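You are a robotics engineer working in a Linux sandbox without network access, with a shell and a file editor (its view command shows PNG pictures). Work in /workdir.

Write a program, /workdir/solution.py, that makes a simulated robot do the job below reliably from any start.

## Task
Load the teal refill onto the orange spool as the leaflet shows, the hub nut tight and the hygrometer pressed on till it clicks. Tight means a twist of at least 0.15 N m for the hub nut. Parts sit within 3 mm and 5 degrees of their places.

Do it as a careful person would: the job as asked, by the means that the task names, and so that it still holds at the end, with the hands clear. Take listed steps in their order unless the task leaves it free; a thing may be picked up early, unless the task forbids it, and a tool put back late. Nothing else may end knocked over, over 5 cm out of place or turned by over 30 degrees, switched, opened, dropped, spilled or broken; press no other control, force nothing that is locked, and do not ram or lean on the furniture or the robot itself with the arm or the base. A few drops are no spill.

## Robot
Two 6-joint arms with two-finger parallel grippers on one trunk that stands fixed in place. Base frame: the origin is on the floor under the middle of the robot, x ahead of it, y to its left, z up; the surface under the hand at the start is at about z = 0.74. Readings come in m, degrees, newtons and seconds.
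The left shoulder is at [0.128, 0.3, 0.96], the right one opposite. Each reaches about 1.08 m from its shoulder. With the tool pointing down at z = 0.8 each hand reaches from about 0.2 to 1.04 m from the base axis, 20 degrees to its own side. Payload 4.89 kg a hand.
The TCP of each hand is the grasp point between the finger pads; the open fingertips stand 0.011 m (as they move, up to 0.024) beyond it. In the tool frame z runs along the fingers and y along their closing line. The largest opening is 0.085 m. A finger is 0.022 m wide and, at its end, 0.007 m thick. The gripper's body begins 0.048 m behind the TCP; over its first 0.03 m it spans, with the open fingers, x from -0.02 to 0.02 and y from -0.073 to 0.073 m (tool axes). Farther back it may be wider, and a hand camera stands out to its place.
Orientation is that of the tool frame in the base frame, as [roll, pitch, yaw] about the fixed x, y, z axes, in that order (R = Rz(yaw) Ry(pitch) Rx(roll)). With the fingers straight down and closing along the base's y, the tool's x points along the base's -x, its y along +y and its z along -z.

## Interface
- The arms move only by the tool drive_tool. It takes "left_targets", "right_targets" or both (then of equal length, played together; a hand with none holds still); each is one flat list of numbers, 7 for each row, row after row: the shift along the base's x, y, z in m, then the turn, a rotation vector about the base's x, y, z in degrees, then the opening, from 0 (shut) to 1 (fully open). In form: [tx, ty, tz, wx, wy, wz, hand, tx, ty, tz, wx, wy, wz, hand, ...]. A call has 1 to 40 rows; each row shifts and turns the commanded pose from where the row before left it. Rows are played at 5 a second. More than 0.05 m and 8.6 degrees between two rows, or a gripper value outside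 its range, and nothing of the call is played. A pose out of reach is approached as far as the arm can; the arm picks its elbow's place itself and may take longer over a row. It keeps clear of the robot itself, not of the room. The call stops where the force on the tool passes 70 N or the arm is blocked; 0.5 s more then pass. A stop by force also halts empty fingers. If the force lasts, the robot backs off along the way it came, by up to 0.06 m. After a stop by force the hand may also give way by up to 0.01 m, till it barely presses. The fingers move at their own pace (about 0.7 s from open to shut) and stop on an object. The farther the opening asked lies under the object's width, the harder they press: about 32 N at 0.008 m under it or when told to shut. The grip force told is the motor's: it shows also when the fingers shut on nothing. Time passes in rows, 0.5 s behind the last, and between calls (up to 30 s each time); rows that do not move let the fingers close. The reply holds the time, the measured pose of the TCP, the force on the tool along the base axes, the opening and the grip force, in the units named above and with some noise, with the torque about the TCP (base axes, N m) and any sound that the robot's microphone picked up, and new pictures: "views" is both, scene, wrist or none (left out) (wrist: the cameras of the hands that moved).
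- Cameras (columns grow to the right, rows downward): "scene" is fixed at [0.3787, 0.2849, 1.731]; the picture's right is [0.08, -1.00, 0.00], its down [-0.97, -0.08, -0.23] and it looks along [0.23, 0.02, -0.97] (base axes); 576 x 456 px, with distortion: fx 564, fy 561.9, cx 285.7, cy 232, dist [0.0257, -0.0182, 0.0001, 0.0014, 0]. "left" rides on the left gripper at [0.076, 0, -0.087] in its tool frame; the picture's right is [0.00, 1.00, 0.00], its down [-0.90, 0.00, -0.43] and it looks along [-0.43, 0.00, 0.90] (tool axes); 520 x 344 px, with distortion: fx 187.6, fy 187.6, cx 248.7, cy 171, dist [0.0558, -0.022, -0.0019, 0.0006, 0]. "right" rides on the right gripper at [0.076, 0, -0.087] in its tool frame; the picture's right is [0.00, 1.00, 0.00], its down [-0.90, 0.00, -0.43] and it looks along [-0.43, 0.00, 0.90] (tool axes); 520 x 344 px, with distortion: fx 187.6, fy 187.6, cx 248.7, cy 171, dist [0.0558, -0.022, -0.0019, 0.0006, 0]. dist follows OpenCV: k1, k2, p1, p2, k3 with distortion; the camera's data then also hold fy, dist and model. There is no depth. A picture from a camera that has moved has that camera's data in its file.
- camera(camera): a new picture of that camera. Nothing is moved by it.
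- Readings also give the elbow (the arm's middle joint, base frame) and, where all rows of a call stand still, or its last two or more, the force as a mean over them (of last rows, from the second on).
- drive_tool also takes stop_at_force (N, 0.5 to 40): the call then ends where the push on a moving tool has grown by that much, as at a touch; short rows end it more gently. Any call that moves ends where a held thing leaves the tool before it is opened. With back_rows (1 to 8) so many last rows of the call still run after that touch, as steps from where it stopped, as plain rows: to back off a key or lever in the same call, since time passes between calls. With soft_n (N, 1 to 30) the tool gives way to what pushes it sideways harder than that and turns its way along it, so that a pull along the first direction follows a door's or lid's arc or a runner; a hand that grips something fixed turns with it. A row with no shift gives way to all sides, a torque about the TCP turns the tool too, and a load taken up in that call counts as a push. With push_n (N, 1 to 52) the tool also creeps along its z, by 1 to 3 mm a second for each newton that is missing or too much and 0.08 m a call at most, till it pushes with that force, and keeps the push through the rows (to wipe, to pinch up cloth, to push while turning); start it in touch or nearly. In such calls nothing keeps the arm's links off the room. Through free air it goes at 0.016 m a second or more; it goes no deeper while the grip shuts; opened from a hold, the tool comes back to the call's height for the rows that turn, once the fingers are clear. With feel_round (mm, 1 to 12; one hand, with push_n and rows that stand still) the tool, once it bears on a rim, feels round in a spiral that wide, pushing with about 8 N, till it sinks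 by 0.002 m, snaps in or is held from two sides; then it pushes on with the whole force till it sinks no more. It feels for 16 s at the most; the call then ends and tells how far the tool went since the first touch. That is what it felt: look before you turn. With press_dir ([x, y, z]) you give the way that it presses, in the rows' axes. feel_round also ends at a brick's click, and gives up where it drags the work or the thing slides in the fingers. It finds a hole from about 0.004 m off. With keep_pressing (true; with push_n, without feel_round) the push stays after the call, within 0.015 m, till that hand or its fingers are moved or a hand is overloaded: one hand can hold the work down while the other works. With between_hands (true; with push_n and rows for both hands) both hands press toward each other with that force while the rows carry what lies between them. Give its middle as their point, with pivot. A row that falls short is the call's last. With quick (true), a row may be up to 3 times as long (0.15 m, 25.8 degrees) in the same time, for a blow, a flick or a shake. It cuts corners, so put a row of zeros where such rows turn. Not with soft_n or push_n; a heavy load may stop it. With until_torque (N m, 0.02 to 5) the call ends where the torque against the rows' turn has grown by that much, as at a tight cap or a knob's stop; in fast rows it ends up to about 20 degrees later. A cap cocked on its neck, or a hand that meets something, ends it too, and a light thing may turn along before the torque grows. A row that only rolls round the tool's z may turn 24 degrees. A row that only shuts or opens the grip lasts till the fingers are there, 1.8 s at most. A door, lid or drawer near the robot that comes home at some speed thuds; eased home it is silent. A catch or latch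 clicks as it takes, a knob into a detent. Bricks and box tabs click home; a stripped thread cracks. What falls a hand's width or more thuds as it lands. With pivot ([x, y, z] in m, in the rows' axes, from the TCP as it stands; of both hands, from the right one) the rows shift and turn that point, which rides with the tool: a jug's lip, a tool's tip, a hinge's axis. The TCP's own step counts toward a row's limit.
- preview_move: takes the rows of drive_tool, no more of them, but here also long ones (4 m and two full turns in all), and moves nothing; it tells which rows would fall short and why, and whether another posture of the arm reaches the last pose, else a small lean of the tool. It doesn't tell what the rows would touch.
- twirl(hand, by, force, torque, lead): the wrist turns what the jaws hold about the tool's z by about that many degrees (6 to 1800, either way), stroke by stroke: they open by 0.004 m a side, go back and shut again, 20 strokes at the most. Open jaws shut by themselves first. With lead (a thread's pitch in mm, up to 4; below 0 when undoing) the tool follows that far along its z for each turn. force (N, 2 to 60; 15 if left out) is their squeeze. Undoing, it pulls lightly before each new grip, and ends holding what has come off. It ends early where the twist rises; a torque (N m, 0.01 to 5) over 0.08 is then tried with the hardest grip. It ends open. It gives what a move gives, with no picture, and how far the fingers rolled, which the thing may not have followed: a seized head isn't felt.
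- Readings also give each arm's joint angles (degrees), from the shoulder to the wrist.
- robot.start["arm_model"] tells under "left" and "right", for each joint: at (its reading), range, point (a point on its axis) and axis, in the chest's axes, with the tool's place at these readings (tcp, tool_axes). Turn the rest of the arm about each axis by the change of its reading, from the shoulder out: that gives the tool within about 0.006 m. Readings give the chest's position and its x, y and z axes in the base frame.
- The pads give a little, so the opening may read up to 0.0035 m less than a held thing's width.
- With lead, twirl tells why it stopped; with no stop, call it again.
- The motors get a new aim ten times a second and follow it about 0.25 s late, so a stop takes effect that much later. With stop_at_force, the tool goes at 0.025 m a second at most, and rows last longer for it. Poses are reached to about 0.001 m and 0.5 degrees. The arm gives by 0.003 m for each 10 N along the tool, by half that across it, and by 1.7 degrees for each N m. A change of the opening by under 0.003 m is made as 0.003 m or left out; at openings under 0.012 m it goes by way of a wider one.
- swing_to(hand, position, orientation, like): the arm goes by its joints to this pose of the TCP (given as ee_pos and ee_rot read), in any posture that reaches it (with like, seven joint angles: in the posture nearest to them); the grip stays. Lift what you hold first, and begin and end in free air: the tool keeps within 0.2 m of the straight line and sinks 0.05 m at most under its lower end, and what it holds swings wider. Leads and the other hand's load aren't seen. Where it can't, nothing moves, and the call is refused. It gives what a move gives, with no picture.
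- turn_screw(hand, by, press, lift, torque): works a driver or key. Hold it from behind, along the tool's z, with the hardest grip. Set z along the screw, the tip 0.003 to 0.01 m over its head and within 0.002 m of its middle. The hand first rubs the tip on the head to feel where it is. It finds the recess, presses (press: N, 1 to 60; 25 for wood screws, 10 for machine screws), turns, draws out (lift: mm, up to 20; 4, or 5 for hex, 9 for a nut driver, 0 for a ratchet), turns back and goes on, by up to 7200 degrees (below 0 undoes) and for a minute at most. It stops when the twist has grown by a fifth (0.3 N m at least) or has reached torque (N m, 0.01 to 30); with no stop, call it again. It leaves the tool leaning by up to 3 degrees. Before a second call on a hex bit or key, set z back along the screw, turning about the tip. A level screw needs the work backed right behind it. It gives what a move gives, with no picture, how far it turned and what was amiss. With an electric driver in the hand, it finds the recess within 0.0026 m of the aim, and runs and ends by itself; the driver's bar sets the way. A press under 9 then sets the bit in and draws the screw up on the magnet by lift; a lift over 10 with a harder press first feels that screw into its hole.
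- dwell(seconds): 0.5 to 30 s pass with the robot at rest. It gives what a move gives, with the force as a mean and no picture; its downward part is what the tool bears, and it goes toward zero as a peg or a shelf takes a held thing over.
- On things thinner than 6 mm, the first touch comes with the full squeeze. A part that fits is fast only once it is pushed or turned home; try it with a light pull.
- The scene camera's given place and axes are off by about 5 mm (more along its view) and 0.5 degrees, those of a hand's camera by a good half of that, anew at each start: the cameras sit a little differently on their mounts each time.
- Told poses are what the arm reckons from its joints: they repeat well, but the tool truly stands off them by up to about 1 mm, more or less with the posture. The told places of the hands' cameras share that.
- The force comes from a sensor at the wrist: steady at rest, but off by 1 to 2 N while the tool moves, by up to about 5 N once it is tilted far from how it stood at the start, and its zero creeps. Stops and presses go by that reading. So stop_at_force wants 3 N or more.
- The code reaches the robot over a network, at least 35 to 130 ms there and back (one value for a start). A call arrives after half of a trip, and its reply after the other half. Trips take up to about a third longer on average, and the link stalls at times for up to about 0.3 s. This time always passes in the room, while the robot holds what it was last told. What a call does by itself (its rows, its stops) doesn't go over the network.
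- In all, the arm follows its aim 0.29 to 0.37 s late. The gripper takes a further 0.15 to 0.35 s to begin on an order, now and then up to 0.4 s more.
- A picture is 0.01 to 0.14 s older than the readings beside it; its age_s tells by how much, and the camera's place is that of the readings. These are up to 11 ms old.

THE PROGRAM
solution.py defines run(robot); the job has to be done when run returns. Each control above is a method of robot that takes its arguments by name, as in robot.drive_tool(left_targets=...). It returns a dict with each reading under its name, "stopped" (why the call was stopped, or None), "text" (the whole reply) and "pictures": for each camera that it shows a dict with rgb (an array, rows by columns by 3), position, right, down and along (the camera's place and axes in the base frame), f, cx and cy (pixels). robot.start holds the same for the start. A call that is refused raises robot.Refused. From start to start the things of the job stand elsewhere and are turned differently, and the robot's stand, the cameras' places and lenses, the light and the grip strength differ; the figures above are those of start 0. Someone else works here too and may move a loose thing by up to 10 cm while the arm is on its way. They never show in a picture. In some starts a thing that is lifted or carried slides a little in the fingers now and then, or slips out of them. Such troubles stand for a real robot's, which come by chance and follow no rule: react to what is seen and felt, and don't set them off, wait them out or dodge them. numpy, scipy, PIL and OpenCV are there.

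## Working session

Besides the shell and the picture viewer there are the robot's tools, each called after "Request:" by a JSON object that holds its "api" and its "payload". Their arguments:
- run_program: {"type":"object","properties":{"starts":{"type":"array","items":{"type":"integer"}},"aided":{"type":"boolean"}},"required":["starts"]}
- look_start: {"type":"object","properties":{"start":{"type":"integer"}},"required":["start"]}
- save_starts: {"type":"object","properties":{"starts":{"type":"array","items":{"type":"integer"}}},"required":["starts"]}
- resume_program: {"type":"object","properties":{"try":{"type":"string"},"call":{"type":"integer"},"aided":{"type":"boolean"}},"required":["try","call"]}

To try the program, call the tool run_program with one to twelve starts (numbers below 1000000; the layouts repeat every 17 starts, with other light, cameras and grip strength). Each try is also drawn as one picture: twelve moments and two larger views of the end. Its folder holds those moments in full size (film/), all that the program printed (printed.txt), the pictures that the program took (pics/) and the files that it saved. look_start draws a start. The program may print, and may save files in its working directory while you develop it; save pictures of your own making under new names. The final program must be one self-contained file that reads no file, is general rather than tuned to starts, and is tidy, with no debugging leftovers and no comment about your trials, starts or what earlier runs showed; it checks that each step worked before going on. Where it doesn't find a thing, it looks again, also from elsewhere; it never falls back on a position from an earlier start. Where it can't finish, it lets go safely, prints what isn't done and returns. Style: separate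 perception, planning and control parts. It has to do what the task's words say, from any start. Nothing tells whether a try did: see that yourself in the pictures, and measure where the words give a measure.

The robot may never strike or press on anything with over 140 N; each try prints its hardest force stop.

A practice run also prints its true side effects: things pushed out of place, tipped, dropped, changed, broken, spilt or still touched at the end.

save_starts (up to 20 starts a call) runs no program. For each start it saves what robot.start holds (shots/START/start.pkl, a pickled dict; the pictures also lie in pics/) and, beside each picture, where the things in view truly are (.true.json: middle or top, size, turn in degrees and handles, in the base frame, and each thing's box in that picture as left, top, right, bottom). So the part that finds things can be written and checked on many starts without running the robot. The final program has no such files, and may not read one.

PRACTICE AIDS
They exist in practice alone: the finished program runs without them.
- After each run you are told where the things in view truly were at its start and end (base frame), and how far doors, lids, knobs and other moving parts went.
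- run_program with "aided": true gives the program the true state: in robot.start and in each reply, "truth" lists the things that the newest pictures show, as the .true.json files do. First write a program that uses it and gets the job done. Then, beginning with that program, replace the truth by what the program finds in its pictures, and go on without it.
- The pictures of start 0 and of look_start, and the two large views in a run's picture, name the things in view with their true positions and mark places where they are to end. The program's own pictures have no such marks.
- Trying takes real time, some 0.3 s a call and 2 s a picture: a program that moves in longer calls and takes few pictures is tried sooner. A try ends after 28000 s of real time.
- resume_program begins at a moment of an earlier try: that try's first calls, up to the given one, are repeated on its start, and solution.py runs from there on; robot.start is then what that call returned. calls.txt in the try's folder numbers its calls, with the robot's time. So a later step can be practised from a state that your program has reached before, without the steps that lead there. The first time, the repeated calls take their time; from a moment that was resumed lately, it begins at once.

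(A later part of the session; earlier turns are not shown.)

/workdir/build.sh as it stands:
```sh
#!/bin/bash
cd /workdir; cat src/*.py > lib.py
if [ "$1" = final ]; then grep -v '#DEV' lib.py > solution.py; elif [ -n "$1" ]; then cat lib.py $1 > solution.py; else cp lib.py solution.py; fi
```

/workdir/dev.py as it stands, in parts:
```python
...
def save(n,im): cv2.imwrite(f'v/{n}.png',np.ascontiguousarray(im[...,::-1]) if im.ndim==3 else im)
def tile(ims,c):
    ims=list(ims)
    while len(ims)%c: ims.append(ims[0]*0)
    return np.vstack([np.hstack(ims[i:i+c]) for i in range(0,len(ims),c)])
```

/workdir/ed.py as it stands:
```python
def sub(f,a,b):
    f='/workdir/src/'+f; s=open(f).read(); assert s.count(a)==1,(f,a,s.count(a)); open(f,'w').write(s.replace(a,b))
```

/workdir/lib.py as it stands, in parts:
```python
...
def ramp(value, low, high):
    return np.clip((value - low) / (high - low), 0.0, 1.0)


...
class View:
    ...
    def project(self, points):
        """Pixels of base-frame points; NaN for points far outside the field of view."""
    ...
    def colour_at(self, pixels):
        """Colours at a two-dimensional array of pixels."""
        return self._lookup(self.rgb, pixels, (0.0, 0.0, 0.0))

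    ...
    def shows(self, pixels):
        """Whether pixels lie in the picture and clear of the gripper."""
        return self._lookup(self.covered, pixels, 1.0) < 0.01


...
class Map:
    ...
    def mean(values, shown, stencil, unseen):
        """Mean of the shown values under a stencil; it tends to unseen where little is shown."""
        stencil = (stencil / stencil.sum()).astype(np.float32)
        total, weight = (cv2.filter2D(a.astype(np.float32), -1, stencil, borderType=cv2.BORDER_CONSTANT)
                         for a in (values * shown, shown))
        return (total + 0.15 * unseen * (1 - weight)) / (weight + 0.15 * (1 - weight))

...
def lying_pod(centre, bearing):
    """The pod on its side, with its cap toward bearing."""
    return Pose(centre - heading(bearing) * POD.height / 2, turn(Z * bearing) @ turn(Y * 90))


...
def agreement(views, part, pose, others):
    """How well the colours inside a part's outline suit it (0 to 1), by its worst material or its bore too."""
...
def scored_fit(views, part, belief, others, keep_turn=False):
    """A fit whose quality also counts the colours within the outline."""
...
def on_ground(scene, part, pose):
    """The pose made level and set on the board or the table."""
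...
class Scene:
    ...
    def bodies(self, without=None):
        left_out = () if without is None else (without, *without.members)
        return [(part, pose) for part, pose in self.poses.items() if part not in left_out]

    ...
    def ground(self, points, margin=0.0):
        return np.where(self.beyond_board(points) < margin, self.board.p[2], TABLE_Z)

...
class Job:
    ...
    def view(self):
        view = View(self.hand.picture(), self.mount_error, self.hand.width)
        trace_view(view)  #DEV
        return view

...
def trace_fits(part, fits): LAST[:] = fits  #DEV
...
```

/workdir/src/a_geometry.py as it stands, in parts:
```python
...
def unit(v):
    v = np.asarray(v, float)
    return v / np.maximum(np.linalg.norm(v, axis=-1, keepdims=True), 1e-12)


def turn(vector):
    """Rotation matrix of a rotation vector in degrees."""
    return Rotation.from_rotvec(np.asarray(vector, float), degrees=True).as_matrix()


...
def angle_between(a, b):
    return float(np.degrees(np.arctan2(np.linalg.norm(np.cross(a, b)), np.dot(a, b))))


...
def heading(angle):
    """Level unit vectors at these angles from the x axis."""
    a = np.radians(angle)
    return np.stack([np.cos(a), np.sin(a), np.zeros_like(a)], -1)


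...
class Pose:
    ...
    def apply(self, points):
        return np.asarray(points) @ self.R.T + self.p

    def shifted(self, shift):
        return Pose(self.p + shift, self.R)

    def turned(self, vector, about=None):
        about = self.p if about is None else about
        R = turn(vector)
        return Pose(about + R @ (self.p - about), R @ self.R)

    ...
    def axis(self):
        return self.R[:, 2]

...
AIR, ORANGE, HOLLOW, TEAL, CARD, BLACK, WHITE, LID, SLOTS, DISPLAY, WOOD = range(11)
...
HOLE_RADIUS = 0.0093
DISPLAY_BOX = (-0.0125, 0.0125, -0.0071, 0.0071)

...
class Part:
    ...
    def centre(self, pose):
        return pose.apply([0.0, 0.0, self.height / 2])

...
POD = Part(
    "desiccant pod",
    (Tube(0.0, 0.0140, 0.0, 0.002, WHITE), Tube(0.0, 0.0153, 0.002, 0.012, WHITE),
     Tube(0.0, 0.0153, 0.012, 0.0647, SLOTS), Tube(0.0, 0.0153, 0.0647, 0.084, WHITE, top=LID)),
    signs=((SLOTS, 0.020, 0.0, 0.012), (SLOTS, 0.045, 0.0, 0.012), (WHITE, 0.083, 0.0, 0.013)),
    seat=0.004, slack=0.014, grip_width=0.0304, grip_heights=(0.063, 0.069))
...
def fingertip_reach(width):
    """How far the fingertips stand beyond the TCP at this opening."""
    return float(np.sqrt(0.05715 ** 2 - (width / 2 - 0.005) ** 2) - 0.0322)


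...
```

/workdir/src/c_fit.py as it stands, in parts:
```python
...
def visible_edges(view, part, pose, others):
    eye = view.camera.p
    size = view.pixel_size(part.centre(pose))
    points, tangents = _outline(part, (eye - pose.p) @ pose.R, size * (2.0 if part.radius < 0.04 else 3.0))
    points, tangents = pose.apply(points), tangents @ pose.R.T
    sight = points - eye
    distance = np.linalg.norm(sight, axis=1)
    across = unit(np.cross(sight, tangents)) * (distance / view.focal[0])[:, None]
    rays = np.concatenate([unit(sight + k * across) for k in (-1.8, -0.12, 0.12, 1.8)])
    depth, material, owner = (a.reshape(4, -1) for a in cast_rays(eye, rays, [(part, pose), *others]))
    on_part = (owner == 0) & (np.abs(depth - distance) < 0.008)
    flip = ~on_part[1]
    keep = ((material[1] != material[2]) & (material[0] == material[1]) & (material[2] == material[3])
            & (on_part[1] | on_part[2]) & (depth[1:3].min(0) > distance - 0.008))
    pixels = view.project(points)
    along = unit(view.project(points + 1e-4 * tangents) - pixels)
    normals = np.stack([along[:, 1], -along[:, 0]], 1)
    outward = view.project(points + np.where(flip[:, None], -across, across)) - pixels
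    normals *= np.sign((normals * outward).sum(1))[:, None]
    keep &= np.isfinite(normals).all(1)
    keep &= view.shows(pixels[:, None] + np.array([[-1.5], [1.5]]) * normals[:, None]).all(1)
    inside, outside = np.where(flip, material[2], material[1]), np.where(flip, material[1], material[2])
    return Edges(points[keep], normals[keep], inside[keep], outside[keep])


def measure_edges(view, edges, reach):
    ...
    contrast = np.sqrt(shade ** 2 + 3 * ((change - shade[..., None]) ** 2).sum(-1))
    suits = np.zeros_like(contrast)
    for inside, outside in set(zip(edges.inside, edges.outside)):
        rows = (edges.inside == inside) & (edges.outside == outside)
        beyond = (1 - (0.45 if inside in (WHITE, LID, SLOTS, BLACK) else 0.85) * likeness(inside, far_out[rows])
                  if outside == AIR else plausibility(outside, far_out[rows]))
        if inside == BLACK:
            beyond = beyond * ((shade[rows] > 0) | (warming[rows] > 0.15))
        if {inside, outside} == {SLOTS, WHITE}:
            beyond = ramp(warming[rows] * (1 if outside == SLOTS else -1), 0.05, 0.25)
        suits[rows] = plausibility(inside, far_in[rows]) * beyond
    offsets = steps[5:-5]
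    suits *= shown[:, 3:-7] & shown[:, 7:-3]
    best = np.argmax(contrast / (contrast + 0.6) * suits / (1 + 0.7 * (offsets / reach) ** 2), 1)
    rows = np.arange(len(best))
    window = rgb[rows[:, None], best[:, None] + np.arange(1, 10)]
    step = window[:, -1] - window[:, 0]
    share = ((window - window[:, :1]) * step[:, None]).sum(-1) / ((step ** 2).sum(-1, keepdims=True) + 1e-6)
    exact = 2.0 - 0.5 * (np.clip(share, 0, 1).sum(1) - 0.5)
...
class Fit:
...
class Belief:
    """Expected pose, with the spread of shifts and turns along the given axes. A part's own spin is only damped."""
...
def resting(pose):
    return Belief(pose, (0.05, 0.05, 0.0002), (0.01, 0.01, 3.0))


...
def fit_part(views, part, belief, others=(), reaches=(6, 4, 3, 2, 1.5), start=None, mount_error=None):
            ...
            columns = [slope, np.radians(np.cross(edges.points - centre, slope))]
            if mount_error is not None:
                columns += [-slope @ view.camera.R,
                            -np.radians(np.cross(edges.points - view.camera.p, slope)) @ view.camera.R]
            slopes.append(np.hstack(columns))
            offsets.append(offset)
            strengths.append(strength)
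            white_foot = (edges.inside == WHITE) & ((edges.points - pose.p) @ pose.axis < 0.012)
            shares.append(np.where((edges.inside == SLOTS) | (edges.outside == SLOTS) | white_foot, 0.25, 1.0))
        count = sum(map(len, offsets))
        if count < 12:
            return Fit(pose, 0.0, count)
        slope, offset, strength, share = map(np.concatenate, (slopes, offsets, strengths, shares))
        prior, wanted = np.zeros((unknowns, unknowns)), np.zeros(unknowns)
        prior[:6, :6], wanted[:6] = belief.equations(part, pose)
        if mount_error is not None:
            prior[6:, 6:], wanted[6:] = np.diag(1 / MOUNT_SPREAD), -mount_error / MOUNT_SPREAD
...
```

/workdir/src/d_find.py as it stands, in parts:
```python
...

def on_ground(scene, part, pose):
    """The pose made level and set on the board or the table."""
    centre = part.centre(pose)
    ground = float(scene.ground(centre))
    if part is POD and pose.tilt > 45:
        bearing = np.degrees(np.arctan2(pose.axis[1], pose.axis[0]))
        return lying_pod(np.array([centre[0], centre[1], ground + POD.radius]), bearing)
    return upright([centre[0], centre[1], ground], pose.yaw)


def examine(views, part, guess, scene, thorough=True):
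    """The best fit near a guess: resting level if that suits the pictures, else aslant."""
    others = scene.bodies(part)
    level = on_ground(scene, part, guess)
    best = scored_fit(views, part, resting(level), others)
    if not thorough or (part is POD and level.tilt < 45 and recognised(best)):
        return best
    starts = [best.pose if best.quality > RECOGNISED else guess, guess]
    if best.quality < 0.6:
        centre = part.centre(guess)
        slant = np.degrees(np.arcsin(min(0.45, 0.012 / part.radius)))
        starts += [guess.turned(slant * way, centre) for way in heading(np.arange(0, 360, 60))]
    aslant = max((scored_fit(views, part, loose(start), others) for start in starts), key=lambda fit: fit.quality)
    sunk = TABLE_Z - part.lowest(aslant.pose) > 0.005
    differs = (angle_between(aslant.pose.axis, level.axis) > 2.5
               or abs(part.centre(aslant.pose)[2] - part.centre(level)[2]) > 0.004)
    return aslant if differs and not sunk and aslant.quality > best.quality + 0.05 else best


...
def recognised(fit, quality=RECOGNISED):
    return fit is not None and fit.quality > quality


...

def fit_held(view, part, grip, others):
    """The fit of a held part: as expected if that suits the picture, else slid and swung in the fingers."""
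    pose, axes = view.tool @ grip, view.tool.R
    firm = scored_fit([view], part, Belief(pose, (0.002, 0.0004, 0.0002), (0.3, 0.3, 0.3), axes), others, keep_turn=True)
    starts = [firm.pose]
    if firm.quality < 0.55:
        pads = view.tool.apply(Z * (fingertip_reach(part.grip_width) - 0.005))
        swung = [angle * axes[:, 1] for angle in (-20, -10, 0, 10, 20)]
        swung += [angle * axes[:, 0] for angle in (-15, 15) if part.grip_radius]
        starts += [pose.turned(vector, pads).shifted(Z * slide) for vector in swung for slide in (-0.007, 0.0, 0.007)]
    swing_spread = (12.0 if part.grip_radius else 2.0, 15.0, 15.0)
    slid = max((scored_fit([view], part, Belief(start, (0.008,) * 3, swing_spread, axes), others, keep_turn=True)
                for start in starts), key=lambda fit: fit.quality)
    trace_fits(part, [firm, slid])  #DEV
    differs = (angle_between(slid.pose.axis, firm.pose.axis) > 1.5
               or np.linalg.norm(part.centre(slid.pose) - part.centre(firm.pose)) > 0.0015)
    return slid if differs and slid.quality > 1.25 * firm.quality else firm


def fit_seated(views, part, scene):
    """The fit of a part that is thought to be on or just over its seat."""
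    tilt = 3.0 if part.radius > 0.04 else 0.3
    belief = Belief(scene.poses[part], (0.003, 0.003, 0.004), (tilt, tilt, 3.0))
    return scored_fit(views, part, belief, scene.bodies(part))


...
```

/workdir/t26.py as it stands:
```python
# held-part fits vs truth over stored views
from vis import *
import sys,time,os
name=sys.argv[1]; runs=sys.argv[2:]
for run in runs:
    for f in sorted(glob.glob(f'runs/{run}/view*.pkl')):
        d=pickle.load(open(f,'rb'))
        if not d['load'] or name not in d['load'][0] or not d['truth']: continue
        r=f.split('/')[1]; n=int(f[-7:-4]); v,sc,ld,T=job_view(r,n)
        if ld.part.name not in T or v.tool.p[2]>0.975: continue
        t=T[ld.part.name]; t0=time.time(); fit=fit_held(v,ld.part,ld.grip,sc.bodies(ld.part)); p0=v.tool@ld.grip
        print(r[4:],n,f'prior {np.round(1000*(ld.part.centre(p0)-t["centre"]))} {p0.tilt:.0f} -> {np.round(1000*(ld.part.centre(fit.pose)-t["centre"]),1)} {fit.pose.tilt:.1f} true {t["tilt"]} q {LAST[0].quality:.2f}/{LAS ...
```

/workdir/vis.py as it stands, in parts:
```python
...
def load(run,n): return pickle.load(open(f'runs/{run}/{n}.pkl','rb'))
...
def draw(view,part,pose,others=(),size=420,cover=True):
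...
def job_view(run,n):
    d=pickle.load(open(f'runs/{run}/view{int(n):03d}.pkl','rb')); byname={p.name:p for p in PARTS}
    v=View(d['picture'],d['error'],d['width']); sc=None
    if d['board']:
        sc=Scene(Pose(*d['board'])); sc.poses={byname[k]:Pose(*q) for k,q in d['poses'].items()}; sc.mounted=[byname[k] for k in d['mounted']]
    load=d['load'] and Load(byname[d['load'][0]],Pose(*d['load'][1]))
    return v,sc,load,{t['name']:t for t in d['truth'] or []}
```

```bash
cd /workdir; cat > t27.py <<'E'
from vis import *
import sys,time
from scipy import optimize
SLOT_ROWS = 0.0172 + 0.0141 * np.arange(4)
def slot_match(view, feet, axes):
    angles, heights = (a.ravel() for a in np.meshgrid(np.arange(-60, 61, 7.5), np.arange(0.002, 0.083, 0.002)))
    side = unit(np.cross(axes, view.camera.p - feet))
    frames = np.stack([np.cross(side, axes), side, axes], 1)
    pixels = view.project(feet[:, None] + (POD.radius * heading(angles) + np.outer(heights, Z)) @ frames)
    rgb, shown = view.colour_at(pixels), view.shows(pixels)
    warmth = np.log((rgb[..., 0] + 8) / (rgb[..., 2] + 8))
    warmth = (warmth - (warmth * shown).sum(1, keepdims=True) / (shown.sum(1, keepdims=True) + 1e-6)) * shown
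    rows = ramp(-np.abs(heights[:, None] - SLOT_ROWS).min(1), -0.0069, -0.0039)
    basis = np.c_[rows[:, None] * (heading(16 * angles) + Z), np.ones_like(rows)]
    normal = (shown @ (basis[:, :, None] * basis[:, None]).reshape(len(rows), -1)).reshape(-1, 4, 4) + 1e-3 * np.eye(4)
    moments = warmth @ basis
    weights = np.linalg.solve(normal, moments[..., None])[..., 0]
    return (weights * moments).sum(1) / ((warmth ** 2).sum(1) + 1.0) * (weights[:, 2] > 0) * ramp(shown.mean(1), 0.3, 0.6)
def fit_pod(view, grip):
    pose, R = view.tool @ grip, view.tool.R
    pads = view.tool.apply(Z * (fingertip_reach(POD.grip_width) - 0.005))
    across = np.cross(R[:, 1], pose.axis)
    def moved(c):
        rot = Rotation.from_rotvec(np.outer(c[:, 2], R[:, 1]), degrees=True)
        return pads + rot.apply(pose.p - pads + 1e-3 * (np.outer(c[:, 0], pose.axis) + np.outer(c[:, 1], across))), rot.apply(pose.axis)
    grid = np.mgrid[-15:16:3, -10:11:2.5, -35:36:2.5].reshape(3, -1).T
    score = slot_match(view, *moved(grid))
    best = grid[np.argsort(-score)[:5]]
    for step in (1.2, 0.6, 0.6, 0.3):
        grid = (best[:, None] + step * np.mgrid[-2:3, -2:3, -2:3].reshape(3, -1).T).reshape(-1, 3)
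        score = slot_match(view, *moved(grid)).reshape(len(best), -1)
        best = grid.reshape(len(best), -1, 3)[np.arange(len(best)), score.argmax(1)]
    c = best[score.max(1).argmax()]
    f, a = moved(c[None])
    return Pose(f[0], turn(c[2] * R[:, 1]) @ pose.R), score.max(), slot_match(view, pose.p[None], pose.axis[None])[0]
if __name__=='__main__':
  for run in sys.argv[1:]:
    last=None
    for f in sorted(glob.glob(f'runs/{run}/view*.pkl')):
        d=pickle.load(open(f,'rb'))
        if not d['load'] or 'pod' not in d['load'][0] or not d['truth']: last=None; continue
        r=f.split('/')[1]; n=int(f[-7:-4]); v,sc,ld,T=job_view(r,n)
        last=last or ld.grip
        t=T[POD.name]; t0=time.time(); pose,q,q0=fit_pod(v,last); p0=v.tool@last
        print(r[4:],n,f'prior {np.round(1000*(POD.centre(p0)-t["centre"]))} {p0.tilt:.0f} -> {np.round(1000*(POD.centre(pose)-t["centre"]),1)} {pose.tilt:.1f} true {t["tilt"]} q {q0:.2f}/{q:.2f} {time.time()-t0:.1f}s',flush=True)
E
export OMP_NUM_THREADS=1; python t27.py 016_start50 > v/a.txt & python t27.py '01[35]*' '016_start[34]*' > v/b.txt; wait; cat v/a.txt v/b.txt
```

```text
start50 33 prior [  3.   0. -10.] 0 -> [-0.8  0.4  3.4] 1.0 true 0 q 0.15/0.67 2.0s
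start50 34 prior [  3.   1. -10.] 2 -> [-1.   0.4  2.6] 3.5 true 2 q 0.13/0.67 1.4s
start50 35 prior [ 7.  1. -7.] 26 -> [-1.5  0.3  2. ] 26.4 true 26 q 0.17/0.65 1.4s
start50 36 prior [ 5.  1. -9.] 10 -> [-0.5  0.7  2.6] 11.0 true 10 q 0.15/0.69 1.7s
start50 37 prior [  1.   1. -10.] 9 -> [-1.2  0.7  4.3] 7.7 true 9 q 0.12/0.66 1.4s
start50 38 prior [ 5. -1. -9.] 10 -> [-0.3  0.4  2.4] 11.3 true 10 q 0.13/0.63 1.5s
start50 39 prior [  0.   1. -10.] 10 -> [-1.2  0.9  4. ] 8.7 true 10 q 0.15/0.67 1.1s
start50 40 prior [ 4.  0. -9.] 8 -> [-0.4  0.4  2.5] 9.0 true 8 q 0.12/0.65 1.2s
start50 41 prior [ 6.  0. -9.] 8 -> [-1.1 -0.4  3.4] 3.7 true 3 q 0.09/0.72 1.1s
start50 42 prior [ 7.  0. -7.] 18 -> [-1.8 -0.3  2.7] 12.5 true 11 q 0.10/0.74 1.5s
start50 43 prior [ 8.  1. -8.] 18 -> [-1.1  0.2  2. ] 11.6 true 10 q 0.07/0.70 1.1s
start50 44 prior [  4.   1. -10.] 1 -> [-1.5  0.8  2.7] 7.5 true 9 q 0.00/0.76 1.9s
start50 45 prior [ 5.  1. -9.] 1 -> [-0.8  0.5  3.6] 7.4 true 9 q 0.07/0.75 1.4s
start50 46 prior [ 8.  1. -8.] 19 -> [-1.5 -0.2  2. ] 12.8 true 12 q 0.07/0.74 1.2s
start50 47 prior [  4.   1. -10.] 5 -> [-0.1  0.5  3.4] 11.2 true 13 q 0.08/0.74 1.3s
start50 48 prior [ 8.  2. -7.] 20 -> [-0.8 -0.6  2.4] 13.5 true 12 q 0.08/0.73 1.0s
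start50 49 prior [  3.   1. -10.] 9 -> [-0.4  0.6  3.3] 15.1 true 16 q 0.08/0.76 1.7s
start50 50 prior [ 7.  1. -8.] 19 -> [-1.9  0.5  2.5] 13.2 true 12 q 0.09/0.76 1.5s
start50 51 prior [ 6.  2. -9.] 8 -> [-1.4  0.7  3.2] 2.8 true 2 q 0.09/0.74 1.6s
start50 52 prior [ 8.  2. -8.] 20 -> [-1.8  0.5  2.4] 13.9 true 12 q 0.09/0.74 1.2s
start50 53 prior [ 6.  2. -9.] 10 -> [-0.7  0.5  2.5] 4.4 true 4 q 0.00/0.77 1.2s
start35 43 prior [-1. -1. -0.] 0 -> [-1.3 -0.8  0.9] 1.3 true 0 q 0.47/0.54 2.0s
start35 44 prior [-1.  0.  0.] 0 -> [-1.7  0.1  1.9] 0.7 true 0 q 0.58/0.60 1.4s
start35 45 prior [-1. -0. -0.] 1 -> [-1.7 -0.4  1.2] 0.3 true 1 q 0.58/0.60 1.1s
start14 54 prior [ 7. -1. -3.] 0 -> [-1.3 -0.8  2.4] 6.6 true 9 q 0.09/0.60 2.0s
start14 55 prior [ 7. -1. -2.] 11 -> [-1.  -0.6 -0.3] 2.9 true 2 q 0.09/0.58 1.5s
start4 38 prior [ 5. -0. -3.] 0 -> [-2.4 -0.1  2.7] 7.5 true 9 q 0.18/0.72 1.6s
start4 39 prior [ 5.  0. -1.] 11 -> [-2.1  0.1  1.4] 3.0 true 2 q 0.19/0.72 1.1s
start34 38 prior [-2.  1.  1.] 90 -> [-4.1  1.9  3.8] 91.6 true 90 q 0.76/0.84 1.4s
start34 42 prior [-1. -0. -1.] 0 -> [-4.7 -0.2  1.2] 2.7 true 1 q 0.64/0.67 1.1s
start34 43 prior [-1. -1. -1.] 1 -> [-4.4 -1.2  1.3] 3.8 true 1 q 0.61/0.67 1.2s
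start36 38 prior [-1.  1.  0.] 0 -> [-1.9  1.2  1.9] 1.6 true 1 q 0.49/0.58 1.1s
start36 39 prior [-1.  2.  1.] 0 -> [-1.9  1.7  1.9] 0.7 true 1 q 0.54/0.63 1.5s
start41 33 prior [-1.  1.  5.] 0 -> [-1.3  0.8  1.8] 1.5 true 0 q 0.26/0.65 1.3s
start41 34 prior [-0.  1.  5.] 1 -> [-1.5  0.7  2.9] 0.6 true 1 q 0.26/0.66 1.5s
start42 33 prior [ 1. -1. -2.] 90 -> [-1.9  3.6  3.8] 90.2 true 88 q 0.68/0.82 1.3s
start42 34 prior [ 1. -0. -2.] 91 -> [-2.1  4.1  3.7] 91.1 true 89 q 0.66/0.82 1.1s
start42 38 prior [ 2. -0.  1.] 0 -> [-1.4  0.3  0.9] 2.8 true 1 q 0.49/0.81 1.5s
start42 39 prior [ 2. -0.  2.] 0 -> [-1.1  0.2  1.5] 2.5 true 0 q 0.48/0.81 1.5s
start44 33 prior [1. 1. 0.] 0 -> [-1.5  0.5  2.7] 1.9 true 0 q 0.71/0.77 1.4s
start44 34 prior [ 1.  0. -0.] 0 -> [-0.7  0.   1.9] 1.6 true 0 q 0.76/0.82 1.1s
start46 33 prior [-2. -0.  0.] 0 -> [-2.5 -0.3  2.6] 1.2 true 0 q 0.62/0.71 1.2s
start46 34 prior [-1. -0.  0.] 0 -> [-1.9 -0.4  1.8] 0.9 true 0 q 0.69/0.73 1.1s
start49 33 prior [-0.  1.  1.] 0 -> [-2.   1.3  4.4] 1.3 true 0 q 0.64/0.69 1.4s
start49 34 prior [-0.  0.  0.] 0 -> [-1.8  0.2  4. ] 1.3 true 0 q 0.66/0.69 1.6s
```

```bash
cd /workdir; cat > t28.py <<'E'
from vis import *
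import t27
from scipy.optimize import minimize
data=[]
for r,n in (('013_start35',43),('016_start34',38),('016_start34',42),('016_start36',38),('016_start44',33),('016_start46',33),('016_start49',33),('016_start42',38)):
    v,sc,ld,T=job_view(r,n); data.append((v,v.tool@ld.grip))
for run,n,b in (('016_start34',40,-30),('016_start34',39,-30),('016_start34',36,-89),('016_start42',36,-60),('016_start42',35,-60)):
    v,sc,ld,T=job_view(run,n); c=np.array(T[POD.name]['centre'])
    data.append((v,scored_fit([v],POD,resting(on_ground(sc,POD,lying_pod(c,b))),[]).pose))
P=t27.POD
def ev(x,pr=False):
    t27.POD=type('P',(),dict(radius=x[0]/1000)); t27.SLOT_ROWS=(x[1]+x[2]*(np.arange(4)-1.5))/1000
    q=[t27.slot_match(v,p.p[None],p.axis[None])[0] for v,p in data]
    if pr: print(np.round(q,2))
    return -np.mean(q)
x0=np.array([15.3,38.35,14.1]); ev(x0,1)
r=minimize(ev,x0,method='Nelder-Mead',options=dict(initial_simplex=x0+np.vstack([np.zeros(3),np.eye(3)*0.3]))); print(r.x); ev(r.x,1)
E
python t28.py
```

```text
[0.47 0.76 0.64 0.49 0.71 0.62 0.64 0.49 0.83 0.79 0.88 0.82 0.81]
[15.48611504 38.3695635  14.02233964]
[0.44 0.8  0.65 0.52 0.74 0.57 0.66 0.53 0.85 0.81 0.9  0.83 0.82]
```

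```bash
cd /workdir; cat > e1.py <<'E'
from ed import sub
sub('c_fit.py','''    on_part = (owner == 0)''','''    look = np.where(material == SLOTS, WHITE, material)
    on_part = (owner == 0)''')
sub('c_fit.py','''((material[1] != material[2]) & (material[0] == material[1]) & (material[2] == material[3])''','''((look[1] != look[2]) & (look[0] == look[1]) & (look[2] == look[3])''')
sub('c_fit.py','''        if {inside, outside} == {SLOTS, WHITE}:
            beyond = ramp(warming[rows] * (1 if outside == SLOTS else -1), 0.05, 0.25)
''','')
sub('c_fit.py',' | (edges.outside == SLOTS) | white_foot',' | white_foot')
sub('a_geometry.py','''DISPLAY_BOX = (''','''SLOT_COUNT = 16
SLOT_RADIUS = 0.0155
SLOT_ROWS = 0.0174 + 0.014 * np.arange(4)
DISPLAY_BOX = (''')
s=open('src/d_find.py').read()
a=s.index('def fit_held('); b=s.index('def fit_seated(')
s=s[:a]+'''def slot_match(view, feet, axes):
    """How well the pod's pattern of slots suits a view (0 to 1), for many poses at once."""
    angles, heights = (a.ravel() for a in np.meshgrid(np.arange(-60, 61, 7.5), np.arange(0.002, POD.height, 0.002)))
    side = unit(np.cross(axes, view.camera.p - feet))
    frames = np.stack([np.cross(side, axes), side, axes], 1)
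    pixels = view.project(feet[:, None] + (SLOT_RADIUS * heading(angles) + np.outer(heights, Z)) @ frames)
    rgb, shown = view.colour_at(pixels), view.shows(pixels)
    warmth = np.log((rgb[..., 0] + 8) / (rgb[..., 2] + 8))
    warmth = (warmth - (warmth * shown).sum(1, keepdims=True) / (shown.sum(1, keepdims=True) + 1e-6)) * shown
    rows = ramp(-np.abs(heights[:, None] - SLOT_ROWS).min(1), -0.0069, -0.0039)
    basis = np.c_[rows[:, None] * (heading(SLOT_COUNT * angles) + Z), np.ones_like(rows)]
    normal = np.tensordot(shown, basis[:, :, None] * basis[:, None], 1) + 1e-3 * np.eye(4)
    moments = warmth @ basis
    weights = np.linalg.solve(normal, moments[..., None])[..., 0]
    explained = (weights * moments).sum(1) / ((warmth ** 2).sum(1) + 1.0)
    return explained * (weights[:, 2] > 0) * ramp(shown.mean(1), 0.3, 0.6)


def slid_pod(view, pose, pads):
    """The pod's best pose by its slots, among slides (in mm) and swings between the pads."""
    closing = view.tool.R[:, 1]
    ways = 0.001 * np.array([pose.axis, np.cross(closing, pose.axis)])

    def feet_and_axes(changes):
        swings = Rotation.from_rotvec(np.outer(changes[:, 2], closing), degrees=True)
        return pads + swings.apply(pose.p - pads + changes[:, :2] @ ways), swings.apply(pose.axis)

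    changes = np.mgrid[-15:16:3, -9:10:3, -33:34:3].reshape(3, -1).T
    scores = slot_match(view, *feet_and_axes(changes))
    for step, kept in ((1.2, 6), (0.6, 3), (0.3, 1)):
        nearby = step * np.mgrid[-2:3, -2:3, -2:3].reshape(3, -1).T
        changes = (changes[np.argsort(-scores)[:kept], None] + nearby).reshape(-1, 3)
        scores = slot_match(view, *feet_and_axes(changes))
    best = changes[scores.argmax()]
    return Fit(pose.shifted(best[:2] @ ways).turned(best[2] * closing, pads), float(scores.max()), len(changes))


def fit_held(view, part, grip, others):
    """The fit of a held part: as expected if that suits the picture, else slid and swung in the fingers."""
    def fit(pose, shift, tilt):
        return scored_fit([view], part, Belief(pose, shift, tilt, axes), others, keep_turn=True)

    axes = view.tool.R
    pads = view.tool.apply(Z * (fingertip_reach(part.grip_width) - 0.005))
    firm = fit(view.tool @ grip, (0.002, 0.0004, 0.0002), (0.3, 0.3, 0.3))
    if part is POD:
        firm.quality = float(slot_match(view, firm.pose.p[None], firm.pose.axis[None])[0])
        slid = slid_pod(view, firm.pose, pads)
    else:
        starts = [firm.pose]
        if firm.quality < 0.55:
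            swings = [angle * axes[:, 1] for angle in (-15, 0, 15)]
            swings += [angle * axes[:, 0] for angle in (-15, 15) if part.grip_radius]
            starts += [firm.pose.turned(vector, pads).shifted(-Z * slide) for vector in swings for slide in (0, 0.007)]
        spreads = ((0.008,) * 3, (12.0, 15.0, 15.0)) if part.grip_radius else ((0.008, 0.001, 0.008), (2.0, 15.0, 2.0))
        slid = max((fit(start, *spreads) for start in starts), key=lambda fit: fit.quality)
    trace_fits(part, [firm, slid])  #DEV
    differs = (angle_between(slid.pose.axis, firm.pose.axis) > 1.5
               or np.linalg.norm(part.centre(slid.pose) - part.centre(firm.pose)) > 0.0015)
    return slid if differs and slid.quality > 1.25 * firm.quality else firm


'''+s[b:]
open('src/d_find.py','w').write(s)
sub('d_find.py','''    ground = float(scene.ground(centre))
''','''    ground = float(scene.ground(centre, margin))
''')
sub('d_find.py','''def on_ground(scene, part, pose):
    """The pose made level and set on the board or the table."""''','''def on_ground(scene, part, pose, margin=0.005):
    """The pose made level and set on the board, or on the table if its middle is beyond the board by margin."""''')
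sub('d_find.py','''    level = on_ground(scene, part, guess)
    best = scored_fit(views, part, resting(level), others)
    if not thorough or (part is POD and level.tilt < 45 and recognised(best)):''','''    levels = {pose.p[2]: pose for pose in (on_ground(scene, part, guess, margin) for margin in (0.0, 0.02))}
    best = max((scored_fit(views, part, resting(pose), others) for pose in levels.values()), key=lambda fit: fit.quality)
    level = best.pose
    if not thorough or (part is POD and level.tilt < 45 and recognised(best)):''')
E
python e1.py; ./build.sh; export OMP_NUM_THREADS=1; (python t26.py pod '01[35]*' '016_start[34]*'; python t26.py hygro '01[356]*') > v/a.txt & (python t26.py nut '01[356]*';  python t26.py upper '01[356]*'; python t26.py refill '01[356]*')  > v/b.txt; wait; cat v/a.txt | cut -c6-; echo; cat v/b.txt | cut -c6- | awk '{n=split($(NF-1),q,"/"); if (q[2]>1.12*q[1] || q[1]<0.5) print}'; wc -l v/b.txt
```

```text
35 43 prior [-1. -1. -0.] 0 -> [-1.5 -0.8 -0. ] 0.4 true 0 q 0.36/0.53 1.2s
35 44 prior [-2.  0.  1.] 0 -> [-1.6  0.1  0.9] 0.1 true 0 q 0.52/0.59 0.8s
35 45 prior [-2. -0.  1.] 0 -> [-1.8 -0.3  0.6] 0.3 true 1 q 0.52/0.59 0.8s
14 54 prior [ 7. -1. -3.] 0 -> [-0.7 -0.7  1.5] 7.0 true 9 q 0.21/0.61 1.1s
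14 55 prior [ 1. -0. -3.] 0 -> [ 0.9  0.1 -2.6] 0.2 true 2 q 0.55/0.63 0.9s
4 38 prior [ 5. -0. -3.] 0 -> [-1.7 -0.1  1.5] 7.8 true 9 q 0.24/0.72 1.0s
4 39 prior [ 0.  0. -2.] 0 -> [ 0.4  0.3 -1.6] 0.1 true 2 q 0.62/0.73 1.2s
34 38 prior [-2.  1.  1.] 90 -> [-0.8  0.4  0.7] 89.9 true 90 q 0.85/0.88 1.0s
34 42 prior [-1. -0. -1.] 0 -> [-0.8 -0.3 -0.9] 0.4 true 1 q 0.70/0.71 1.0s
34 43 prior [ 4. -1. -4.] 0 -> [-3.  -1.   0.4] 2.6 true 1 q 0.34/0.74 0.9s
36 38 prior [-1.  1.  0.] 0 -> [-1.8  1.2  0.4] 0.6 true 1 q 0.33/0.58 0.9s
36 39 prior [-2.  2.  1.] 0 -> [-1.8  1.7  0.8] 0.2 true 1 q 0.54/0.63 1.3s
41 33 prior [-1.  1.  5.] 0 -> [-0.5  0.8  0.6] 1.0 true 0 q 0.16/0.66 0.9s
41 34 prior [-1.  1.  2.] 0 -> [-1.4  1.   2. ] 0.1 true 1 q 0.56/0.68 0.9s
42 33 prior [ 1. -1. -2.] 90 -> [-0.8  1.1  1.5] 88.2 true 88 q 0.30/0.83 1.3s
42 34 prior [-1.  2.  2.] 90 -> [-0.6  1.6  1.6] 89.7 true 89 q 0.75/0.81 1.0s
42 38 prior [ 2. -0.  1.] 0 -> [ 1.1  0.2 -0.3] 0.4 true 1 q 0.77/0.80 0.8s
42 39 prior [1. 0. 1.] 0 -> [1.2 0.3 0.6] 0.4 true 0 q 0.76/0.80 1.2s
44 33 prior [1. 1. 0.] 0 -> [0.6 0.7 0.1] 0.2 true 0 q 0.77/0.79 1.2s
44 34 prior [ 1.  0. -0.] 0 -> [ 0.7  0.4 -0.2] 0.5 true 0 q 0.83/0.84 1.0s
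46 33 prior [-2. -0.  0.] 0 -> [-1.9 -0.1  0.2] 0.2 true 0 q 0.54/0.73 0.8s
46 34 prior [-2. -0.  0.] 0 -> [-1.5 -0.1  0. ] 0.2 true 0 q 0.63/0.76 1.2s
49 33 prior [-0.  1.  1.] 0 -> [-0.7  1.2  0.9] 0.0 true 0 q 0.59/0.69 1.1s
49 34 prior [-0.  0.  0.] 0 -> [-0.4  0.2  0.5] 0.2 true 0 q 0.63/0.69 1.1s
35 51 prior [-0. -0. -1.] 0 -> [ 0.3 -0.6 -0.5] 0.2 true 0 q 0.68/0.73 0.2s
35 52 prior [-1. -0.  1.] 0 -> [-0.7 -0.6  0.7] 0.1 true 0 q 0.62/0.66 0.1s
35 53 prior [-1. -1.  1.] 0 -> [-0.5 -0.7  0.5] 0.2 true 0 q 0.64/0.66 0.1s
14 61 prior [-0. -0. -0.] 0 -> [-0.5  0.1 -0.3] 0.3 true 0 q 0.78/0.78 0.1s
14 62 prior [ 0.  1. -0.] 0 -> [ 0.1  0.6 -0.4] 0.1 true 0 q 0.75/0.77 0.2s
4 45 prior [-1. -0. -0.] 0 -> [-0.8  0.4 -0.2] 0.4 true 0 q 0.62/0.66 0.1s
4 46 prior [-1.  0. -0.] 0 -> [-0.7  0.3 -0.3] 0.1 true 0 q 0.58/0.61 0.1s
34 49 prior [-2. -0. -0.] 0 -> [-0.6 -0.1 -0.1] 0.5 true 0 q 0.41/0.49 0.5s
34 50 prior [-0.  0.  0.] 0 -> [0.1 0.3 0.1] 0.3 true 0 q 0.37/0.42 0.6s
36 45 prior [-1.  0. -2.] 0 -> [-2.5  1.2  1. ] 2.4 true 2 q 0.38/0.56 0.6s
36 46 prior [-1.  1.  1.] 0 -> [-1.4  1.1  0.5] 0.1 true 2 q 0.51/0.53 0.6s
41 40 prior [0. 1. 0.] 0 -> [0.7 0.9 0.1] 0.4 true 0 q 0.40/0.46 0.5s
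41 41 prior [ 1.  1. -0.] 0 -> [ 0.7  0.9 -0.1] 0.1 true 0 q 0.35/0.38 0.6s
42 45 prior [-0. -0.  0.] 0 -> [-0.5 -0.3  0.1] 0.2 true 0 q 0.55/0.57 0.6s
42 46 prior [ 0.  0. -1.] 0 -> [ 0.3  0.2 -0.5] 0.3 true 0 q 0.49/0.50 0.7s
44 40 prior [1. 1. 0.] 0 -> [1.7 1.1 0. ] 0.4 true 0 q 0.47/0.54 0.6s
44 41 prior [1. 1. 0.] 0 -> [1.1 0.8 0.5] 0.2 true 0 q 0.51/0.51 0.6s
46 40 prior [-2. -1.  0.] 0 -> [-0.8 -0.6  0. ] 0.1 true 0 q 0.30/0.35 0.6s
46 41 prior [-1. -0.  0.] 0 -> [-0.6 -0.   0.1] 0.3 true 0 q 0.30/0.33 0.6s
49 40 prior [0. 0. 0.] 0 -> [-1.5  0.4  2.7] 3.1 true 0 q 0.39/0.48 0.6s
49 41 prior [-2.  1.  3.] 0 -> [-1.5  0.6  2.9] 0.2 true 3 q 0.47/0.47 0.6s

0 27 prior [-0. -2.  1.] 0 -> [-4.1  2.  -2.3] 7.7 true 1 q 0.48/0.66 0.7s
14 48 prior [ 2. -2.  1.] 0 -> [-2.3  2.2 -2.6] 6.4 true 0 q 0.44/0.61 0.7s
4 32 prior [ 1. -2.  2.] 0 -> [-4.   1.9 -1.9] 6.8 true 0 q 0.50/0.63 0.8s
14 36 prior [-2.  0.  6.] 0 -> [-0.8  0.3  0.2] 3.3 true 3 q 0.30/0.87 1.5s
34 24 prior [ 1. -0.  5.] 0 -> [-1.6  0.5  0.6] 0.5 true 1 q 0.54/0.87 1.6s
41 19 prior [2. 0. 4.] 1 -> [-1.3  0.9  1.2] 0.6 true 1 q 0.69/0.81 0.4s
44 20 prior [2. 1. 4.] 0 -> [-0.3  0.3  0.2] 1.9 true 2 q 0.44/0.91 1.4s
50 19 prior [ 3. -0. -0.] 0 -> [0.9 0.5 0.2] 0.6 true 0 q 0.60/0.80 0.3s
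50 12 prior [ 3.  0. -0.] 0 -> [-0.5 -0.2  1.7] 0.5 true 0 q 0.49/0.63 1.4s
76 v/b.txt
```

```bash
cd /workdir; cat > t21.py <<'E'
from vis import *
ims=[]
for run,n in (('016_start46',40),('016_start49',40),('016_start41',41),('015_start14',61),('016_start34',49),('016_start44',41)):
    v,sc,ld,T=job_view(run,n)
    f=scored_fit([v],ld.part,Belief(v.tool@ld.grip,(0.002,0.0004,0.0002),(.3,.3,.3),v.tool.R),sc.bodies(),True)
    print(f.quality,agreement([v],ld.part,f.pose,sc.bodies()))
    ims.append(draw(v,ld.part,f.pose,sc.bodies(),size=350))
save('x',tile(ims,3))
E
python t21.py
```

```text
0.3047225126766818 0.4444807767868042
0.3851422800604308 0.5672376155853271
0.3497451460730769 0.47087031602859497
0.7754441930794647 0.7975329756736755
0.4138612965311888 0.6007468700408936
0.5066969488359981 0.6501590609550476
```

View /workdir/v/x.png

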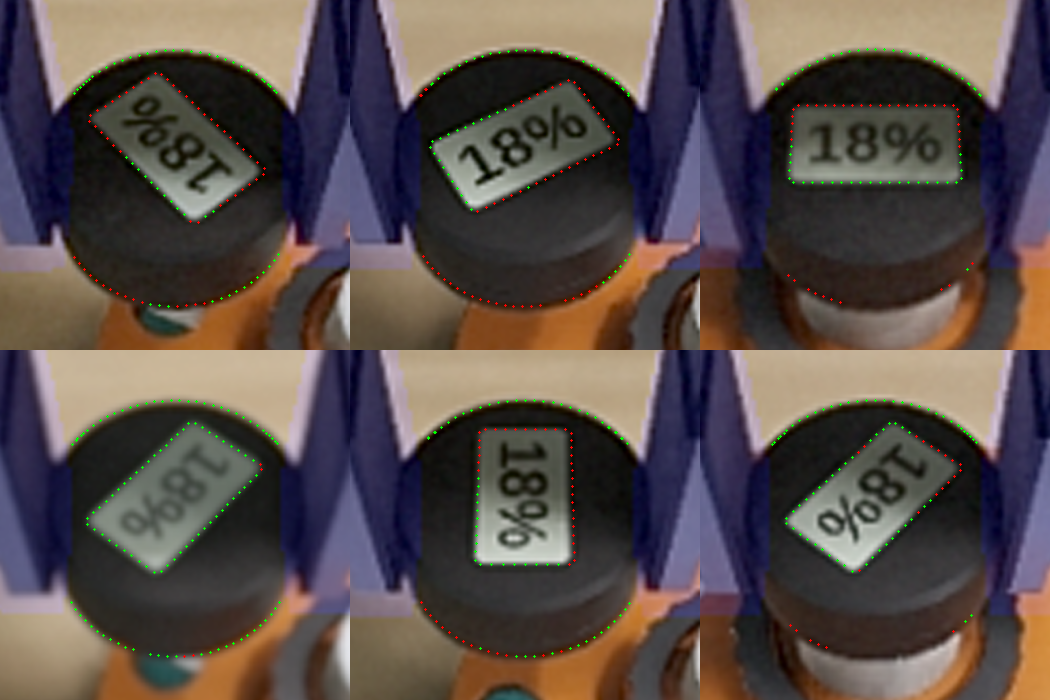

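```bash
cd /workdir; for r in runs/016_*; do echo $r $(grep -h '^stroke' $r/trace.txt | awk '{print $2 substr($3,1,1) $4"/"$6}'); grep -h "until_torque': 0.4" $r/trace.txt | cut -c45-170;  grep -h snap $r/trace.txt | cut -c45-150; done; grep -h "^\[.*\] seated" runs/016_*/trace.txt | grep -v "hygro" | awk '{print $3,$(NF-22),$0}' | sed 's/.*seated//; s/c\[[^]]*\]//; s/true tilt.*//' | sort | cut -c1-120
```

```text
runs/016_start34 -273FT0.02/6.3 -270FT0.05/3.7 -271FT0.03/0.9 -96TT-0.08/-0.3 -8TT-0.02/0.4
4 F [0.0, -0.1, 1.6] T -0.02 w 0.0551 39.4 {'push_n': 14.0, 'until_torque': 0.4} stopped in row 12 (left hand): the torque gre
1 F [-0.1, 0.0, -1.4] T -0.01 w 0.0388 40.0 {'stop_at_force': 8.0} heard: snap TOUCH
runs/016_start36 -272FT0.04/5.3 -270FT0.03/2.8 -269FT0.03/0.4 -98TT-0.12/-0.5 -9FT0.2/-2.9
4 F [-0.9, 1.7, 12.8] T 0.2 w 0.0552 30.5 {'push_n': 14.0, 'until_torque': 0.4}
7 F [-0.3, 0.3, 2.6] T 0.01 w 0.0392 31.0 {'stop_at_force': 20.0} heard: snap TOUCH
runs/016_start41 -269FT0.03/6.2 -270FT0.02/3.5 -270FT0.04/0.8 -99TT-0.06/0.2 -5TT-0.11/-0.2
.1 F [-0.6, 0.4, 1.0] T -0.11 w 0.0551 24.9 {'push_n': 14.0, 'until_torque': 0.4} stopped in row 10 (left hand): the torque gr
7 F [-1.9, 0.4, 17.9] T 0.01 w 0.0389 24.2 {'stop_at_force': 20.0} heard: snap
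runs/016_start42 -272FT0.02/5.9 -270FT0.03/3.5 -270FT0.03/1.1 -98TT-0.08/0.0 -7TT-0.11/-0.3
.3 F [-1.4, -0.1, 1.4] T -0.11 w 0.0552 34.1 {'push_n': 14.0, 'until_torque': 0.4} stopped in row 12 (left hand): the torque g
 F [-1.2, 2.2, 17.3] T -0.03 w 0.0388 33.2 {'stop_at_force': 20.0} heard: snap
runs/016_start44 -276FT0.05/6.1 -270FT0.04/3.7 -270FT0.05/0.8 -95TT-0.09/0.0 -8FT0.31/-1.6
.2 F [0.4, -0.5, 12.7] T 0.31 w 0.0553 34.0 {'push_n': 14.0, 'until_torque': 0.4}
8 F [1.2, 0.6, 19.8] T 0.02 w 0.0388 33.3 {'stop_at_force': 20.0} heard: snap
runs/016_start46 -265FT0.03/5.9 -270FT0.03/3.8 -269FT0.04/1.1 -102TT-0.06/0.0 -9FT0.37/-1.2
.4 F [0.0, 0.1, 12.7] T 0.37 w 0.0548 33.6 {'push_n': 14.0, 'until_torque': 0.4}
 F [0.0, 0.4, 0.6] T 0.0 w 0.0389 34.1 {'stop_at_force': 20.0} heard: snap TOUCH
runs/016_start49 -271FT0.04/6.5 -270FT0.03/3.7 -270FT0.03/1.2 -97TT-0.07/0.3 -6TT-0.02/-0.5
.4 F [0.4, 0.3, 1.4] T -0.02 w 0.0552 25.7 {'push_n': 14.0, 'until_torque': 0.4} stopped in row 11 (left hand): the torque gre
 F [0.1, -0.3, 2.1] T 0.0 w 0.0 15.8 {'stop_at_force': 20.0} heard: snap TOUCH
runs/016_start50 -272FT0.01/5.9 -270FT0.01/3.4 -270FT0.02/0.9 -97TT-0.12/0.2 -4TT-0.13/0.3
.4 F [0.2, -0.1, 0.2] T -0.13 w 0.0548 39.0 {'push_n': 14.0, 'until_torque': 0.4} stopped in row 9 (left hand): the torque gre
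 desiccant pod q0.55 n54  tilt 0.0 yaw -2 vs exp [-0.5  0.4  0.4] 0.0 | ERR [-0.5 -0.1  0.4] 
 desiccant pod q0.56 n69  tilt 0.1 yaw 80 vs exp [-1.1 -0.3 -0.3] 0.1 | ERR [ 0.9  1.  -0.3] 
 desiccant pod q0.58 n52  tilt 0.0 yaw -1 vs exp [-0.4  0.1 -0.5] 0.0 | ERR [ 0.4  0.8 -0.5] 
 desiccant pod q0.59 n51  tilt 0.0 yaw 7 vs exp [-0.  -0.6 -0.3] 0.0 | ERR [-0.9 -1.1 -0.3] 
 desiccant pod q0.60 n54  tilt 0.0 yaw -4 vs exp [-0.6 -0.2  0. ] 0.0 | ERR [-1.3  0.1  0. ] 
 desiccant pod q0.65 n55  tilt 0.0 yaw -2 vs exp [-0.4 -0.2  0.2] 0.0 | ERR [-0.7  0.8  0.2] 
 desiccant pod q0.69 n57  tilt 0.0 yaw -4 vs exp [-0.5 -0.8 -0.4] 0.0 | ERR [ 0.1  0.1 -0.4] 
 filament refill q0.56 n674  tilt 0.4 yaw -24 vs exp [ 0.1 -1.1  1.4] 0.4 | ERR [-1.  -0.7  1.3] 
 filament refill q0.57 n696  tilt 0.5 yaw 20 vs exp [ 0.  -0.6  1.4] 0.5 | ERR [-1.6  0.6  1.2] 
 filament refill q0.61 n690  tilt 0.6 yaw -32 vs exp [ 0.5 -0.2  1.6] 0.6 | ERR [0.3 1.1 1.4] 
 filament refill q0.62 n676  tilt 0.7 yaw -38 vs exp [ 0.  -0.9  1.4] 0.7 | ERR [-0.1  0.5  1.2] 
 filament refill q0.62 n679  tilt 0.5 yaw -22 vs exp [ 0.5 -0.8  1.5] 0.5 | ERR [0.5 0.6 1.4] 
 filament refill q0.64 n673  tilt 0.1 yaw -17 vs exp [-0.1 -0.9  1.6] 0.1 | ERR [-1.4 -0.2  1.5] 
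 filament refill q0.64 n692  tilt 0.4 yaw 20 vs exp [-0.1 -1.   1.8] 0.4 | ERR [-0.2  0.2  1.7] 
 filament refill q0.65 n682  tilt 0.2 yaw -70 vs exp [ 0.2 -1.   1.9] 0.2 | ERR [ 0.1 -0.5  1.8] 
 hub nut q0.49 n249  tilt 0.0 yaw -3 vs exp [ 0.8  0.  -0.1] 0.0 | ERR [-0.4 -0.  -0.2] 
 hub nut q0.52 n248  tilt 0.0 yaw -6 vs exp [ 0.9 -0.3  0.1] 0.0 | ERR [ 0.6  0.2 -0. ] 
 hub nut q0.53 n247  tilt 0.1 yaw -7 vs exp [ 1.  -0.1 -0.3] 0.1 | ERR [-0.1 -0.1 -0.4] 
 hub nut q0.53 n258  tilt 0.0 yaw -2 vs exp [ 0.2 -0.2  0.6] 0.0 | ERR [ 1.  -0.5  0.5] 
 hub nut q0.54 n257  tilt 0.1 yaw -0 vs exp [ 1.  -0.1 -0.3] 0.1 | ERR [ 0.8  0.3 -0.4] 
 hub nut q0.55 n253  tilt 0.0 yaw -3 vs exp [ 0.9  0.  -1.2] 0.0 | ERR [-0.1  1.1 -1.3] 
 hub nut q0.55 n262  tilt 0.0 yaw -2 vs exp [0.5 0.  0.5] 0.0 | ERR [0.5 1.1 0.4] 
 hub nut q0.56 n228  tilt 0.0 yaw -6 vs exp [ 1.3  0.5 -1. ] 0.0 | ERR [ 0.4  0.1 -1.1] 
 upper spool half q0.73 n689  tilt 0.2 yaw 38 vs exp [-0.6  0.4  0.4] 0.2 | ERR [-0.8  1.2  0.9] 
 upper spool half q0.74 n650  tilt 0.3 yaw -76 vs exp [-0.2 -0.5  0.2] 0.3 | ERR [-1.1 -0.7  0.7] 
 upper spool half q0.75 n642  tilt 0.3 yaw -40 vs exp [-0.1 -0.4  0.6] 0.3 | ERR [0.5 0.7 1.1] 
 upper spool half q0.75 n651  tilt 0.3 yaw -91 vs exp [ 0.3 -0.1  0.5] 0.3 | ERR [1.1 0.4 1. ] 
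 upper spool half q0.76 n639  tilt 0.2 yaw -89 vs exp [ 0.2 -0.4  0.4] 0.2 | ERR [-0.7 -0.1  0.9] 
 upper spool half q0.78 n677  tilt 0.5 yaw 58 vs exp [-0.3  0.5  0.5] 0.5 | ERR [-0.1  0.4  1. ] 
 upper spool half q0.80 n662  tilt 0.4 yaw -88 vs exp [ 0.2 -0.4  0.4] 0.4 | ERR [-0.2  0.2  0.9] 
 upper spool half q0.86 n646  tilt 0.7 yaw -55 vs exp [-0.1 -0.3  0.1] 0.7 | ERR [ 0.1 -0.1  0.6] 
```

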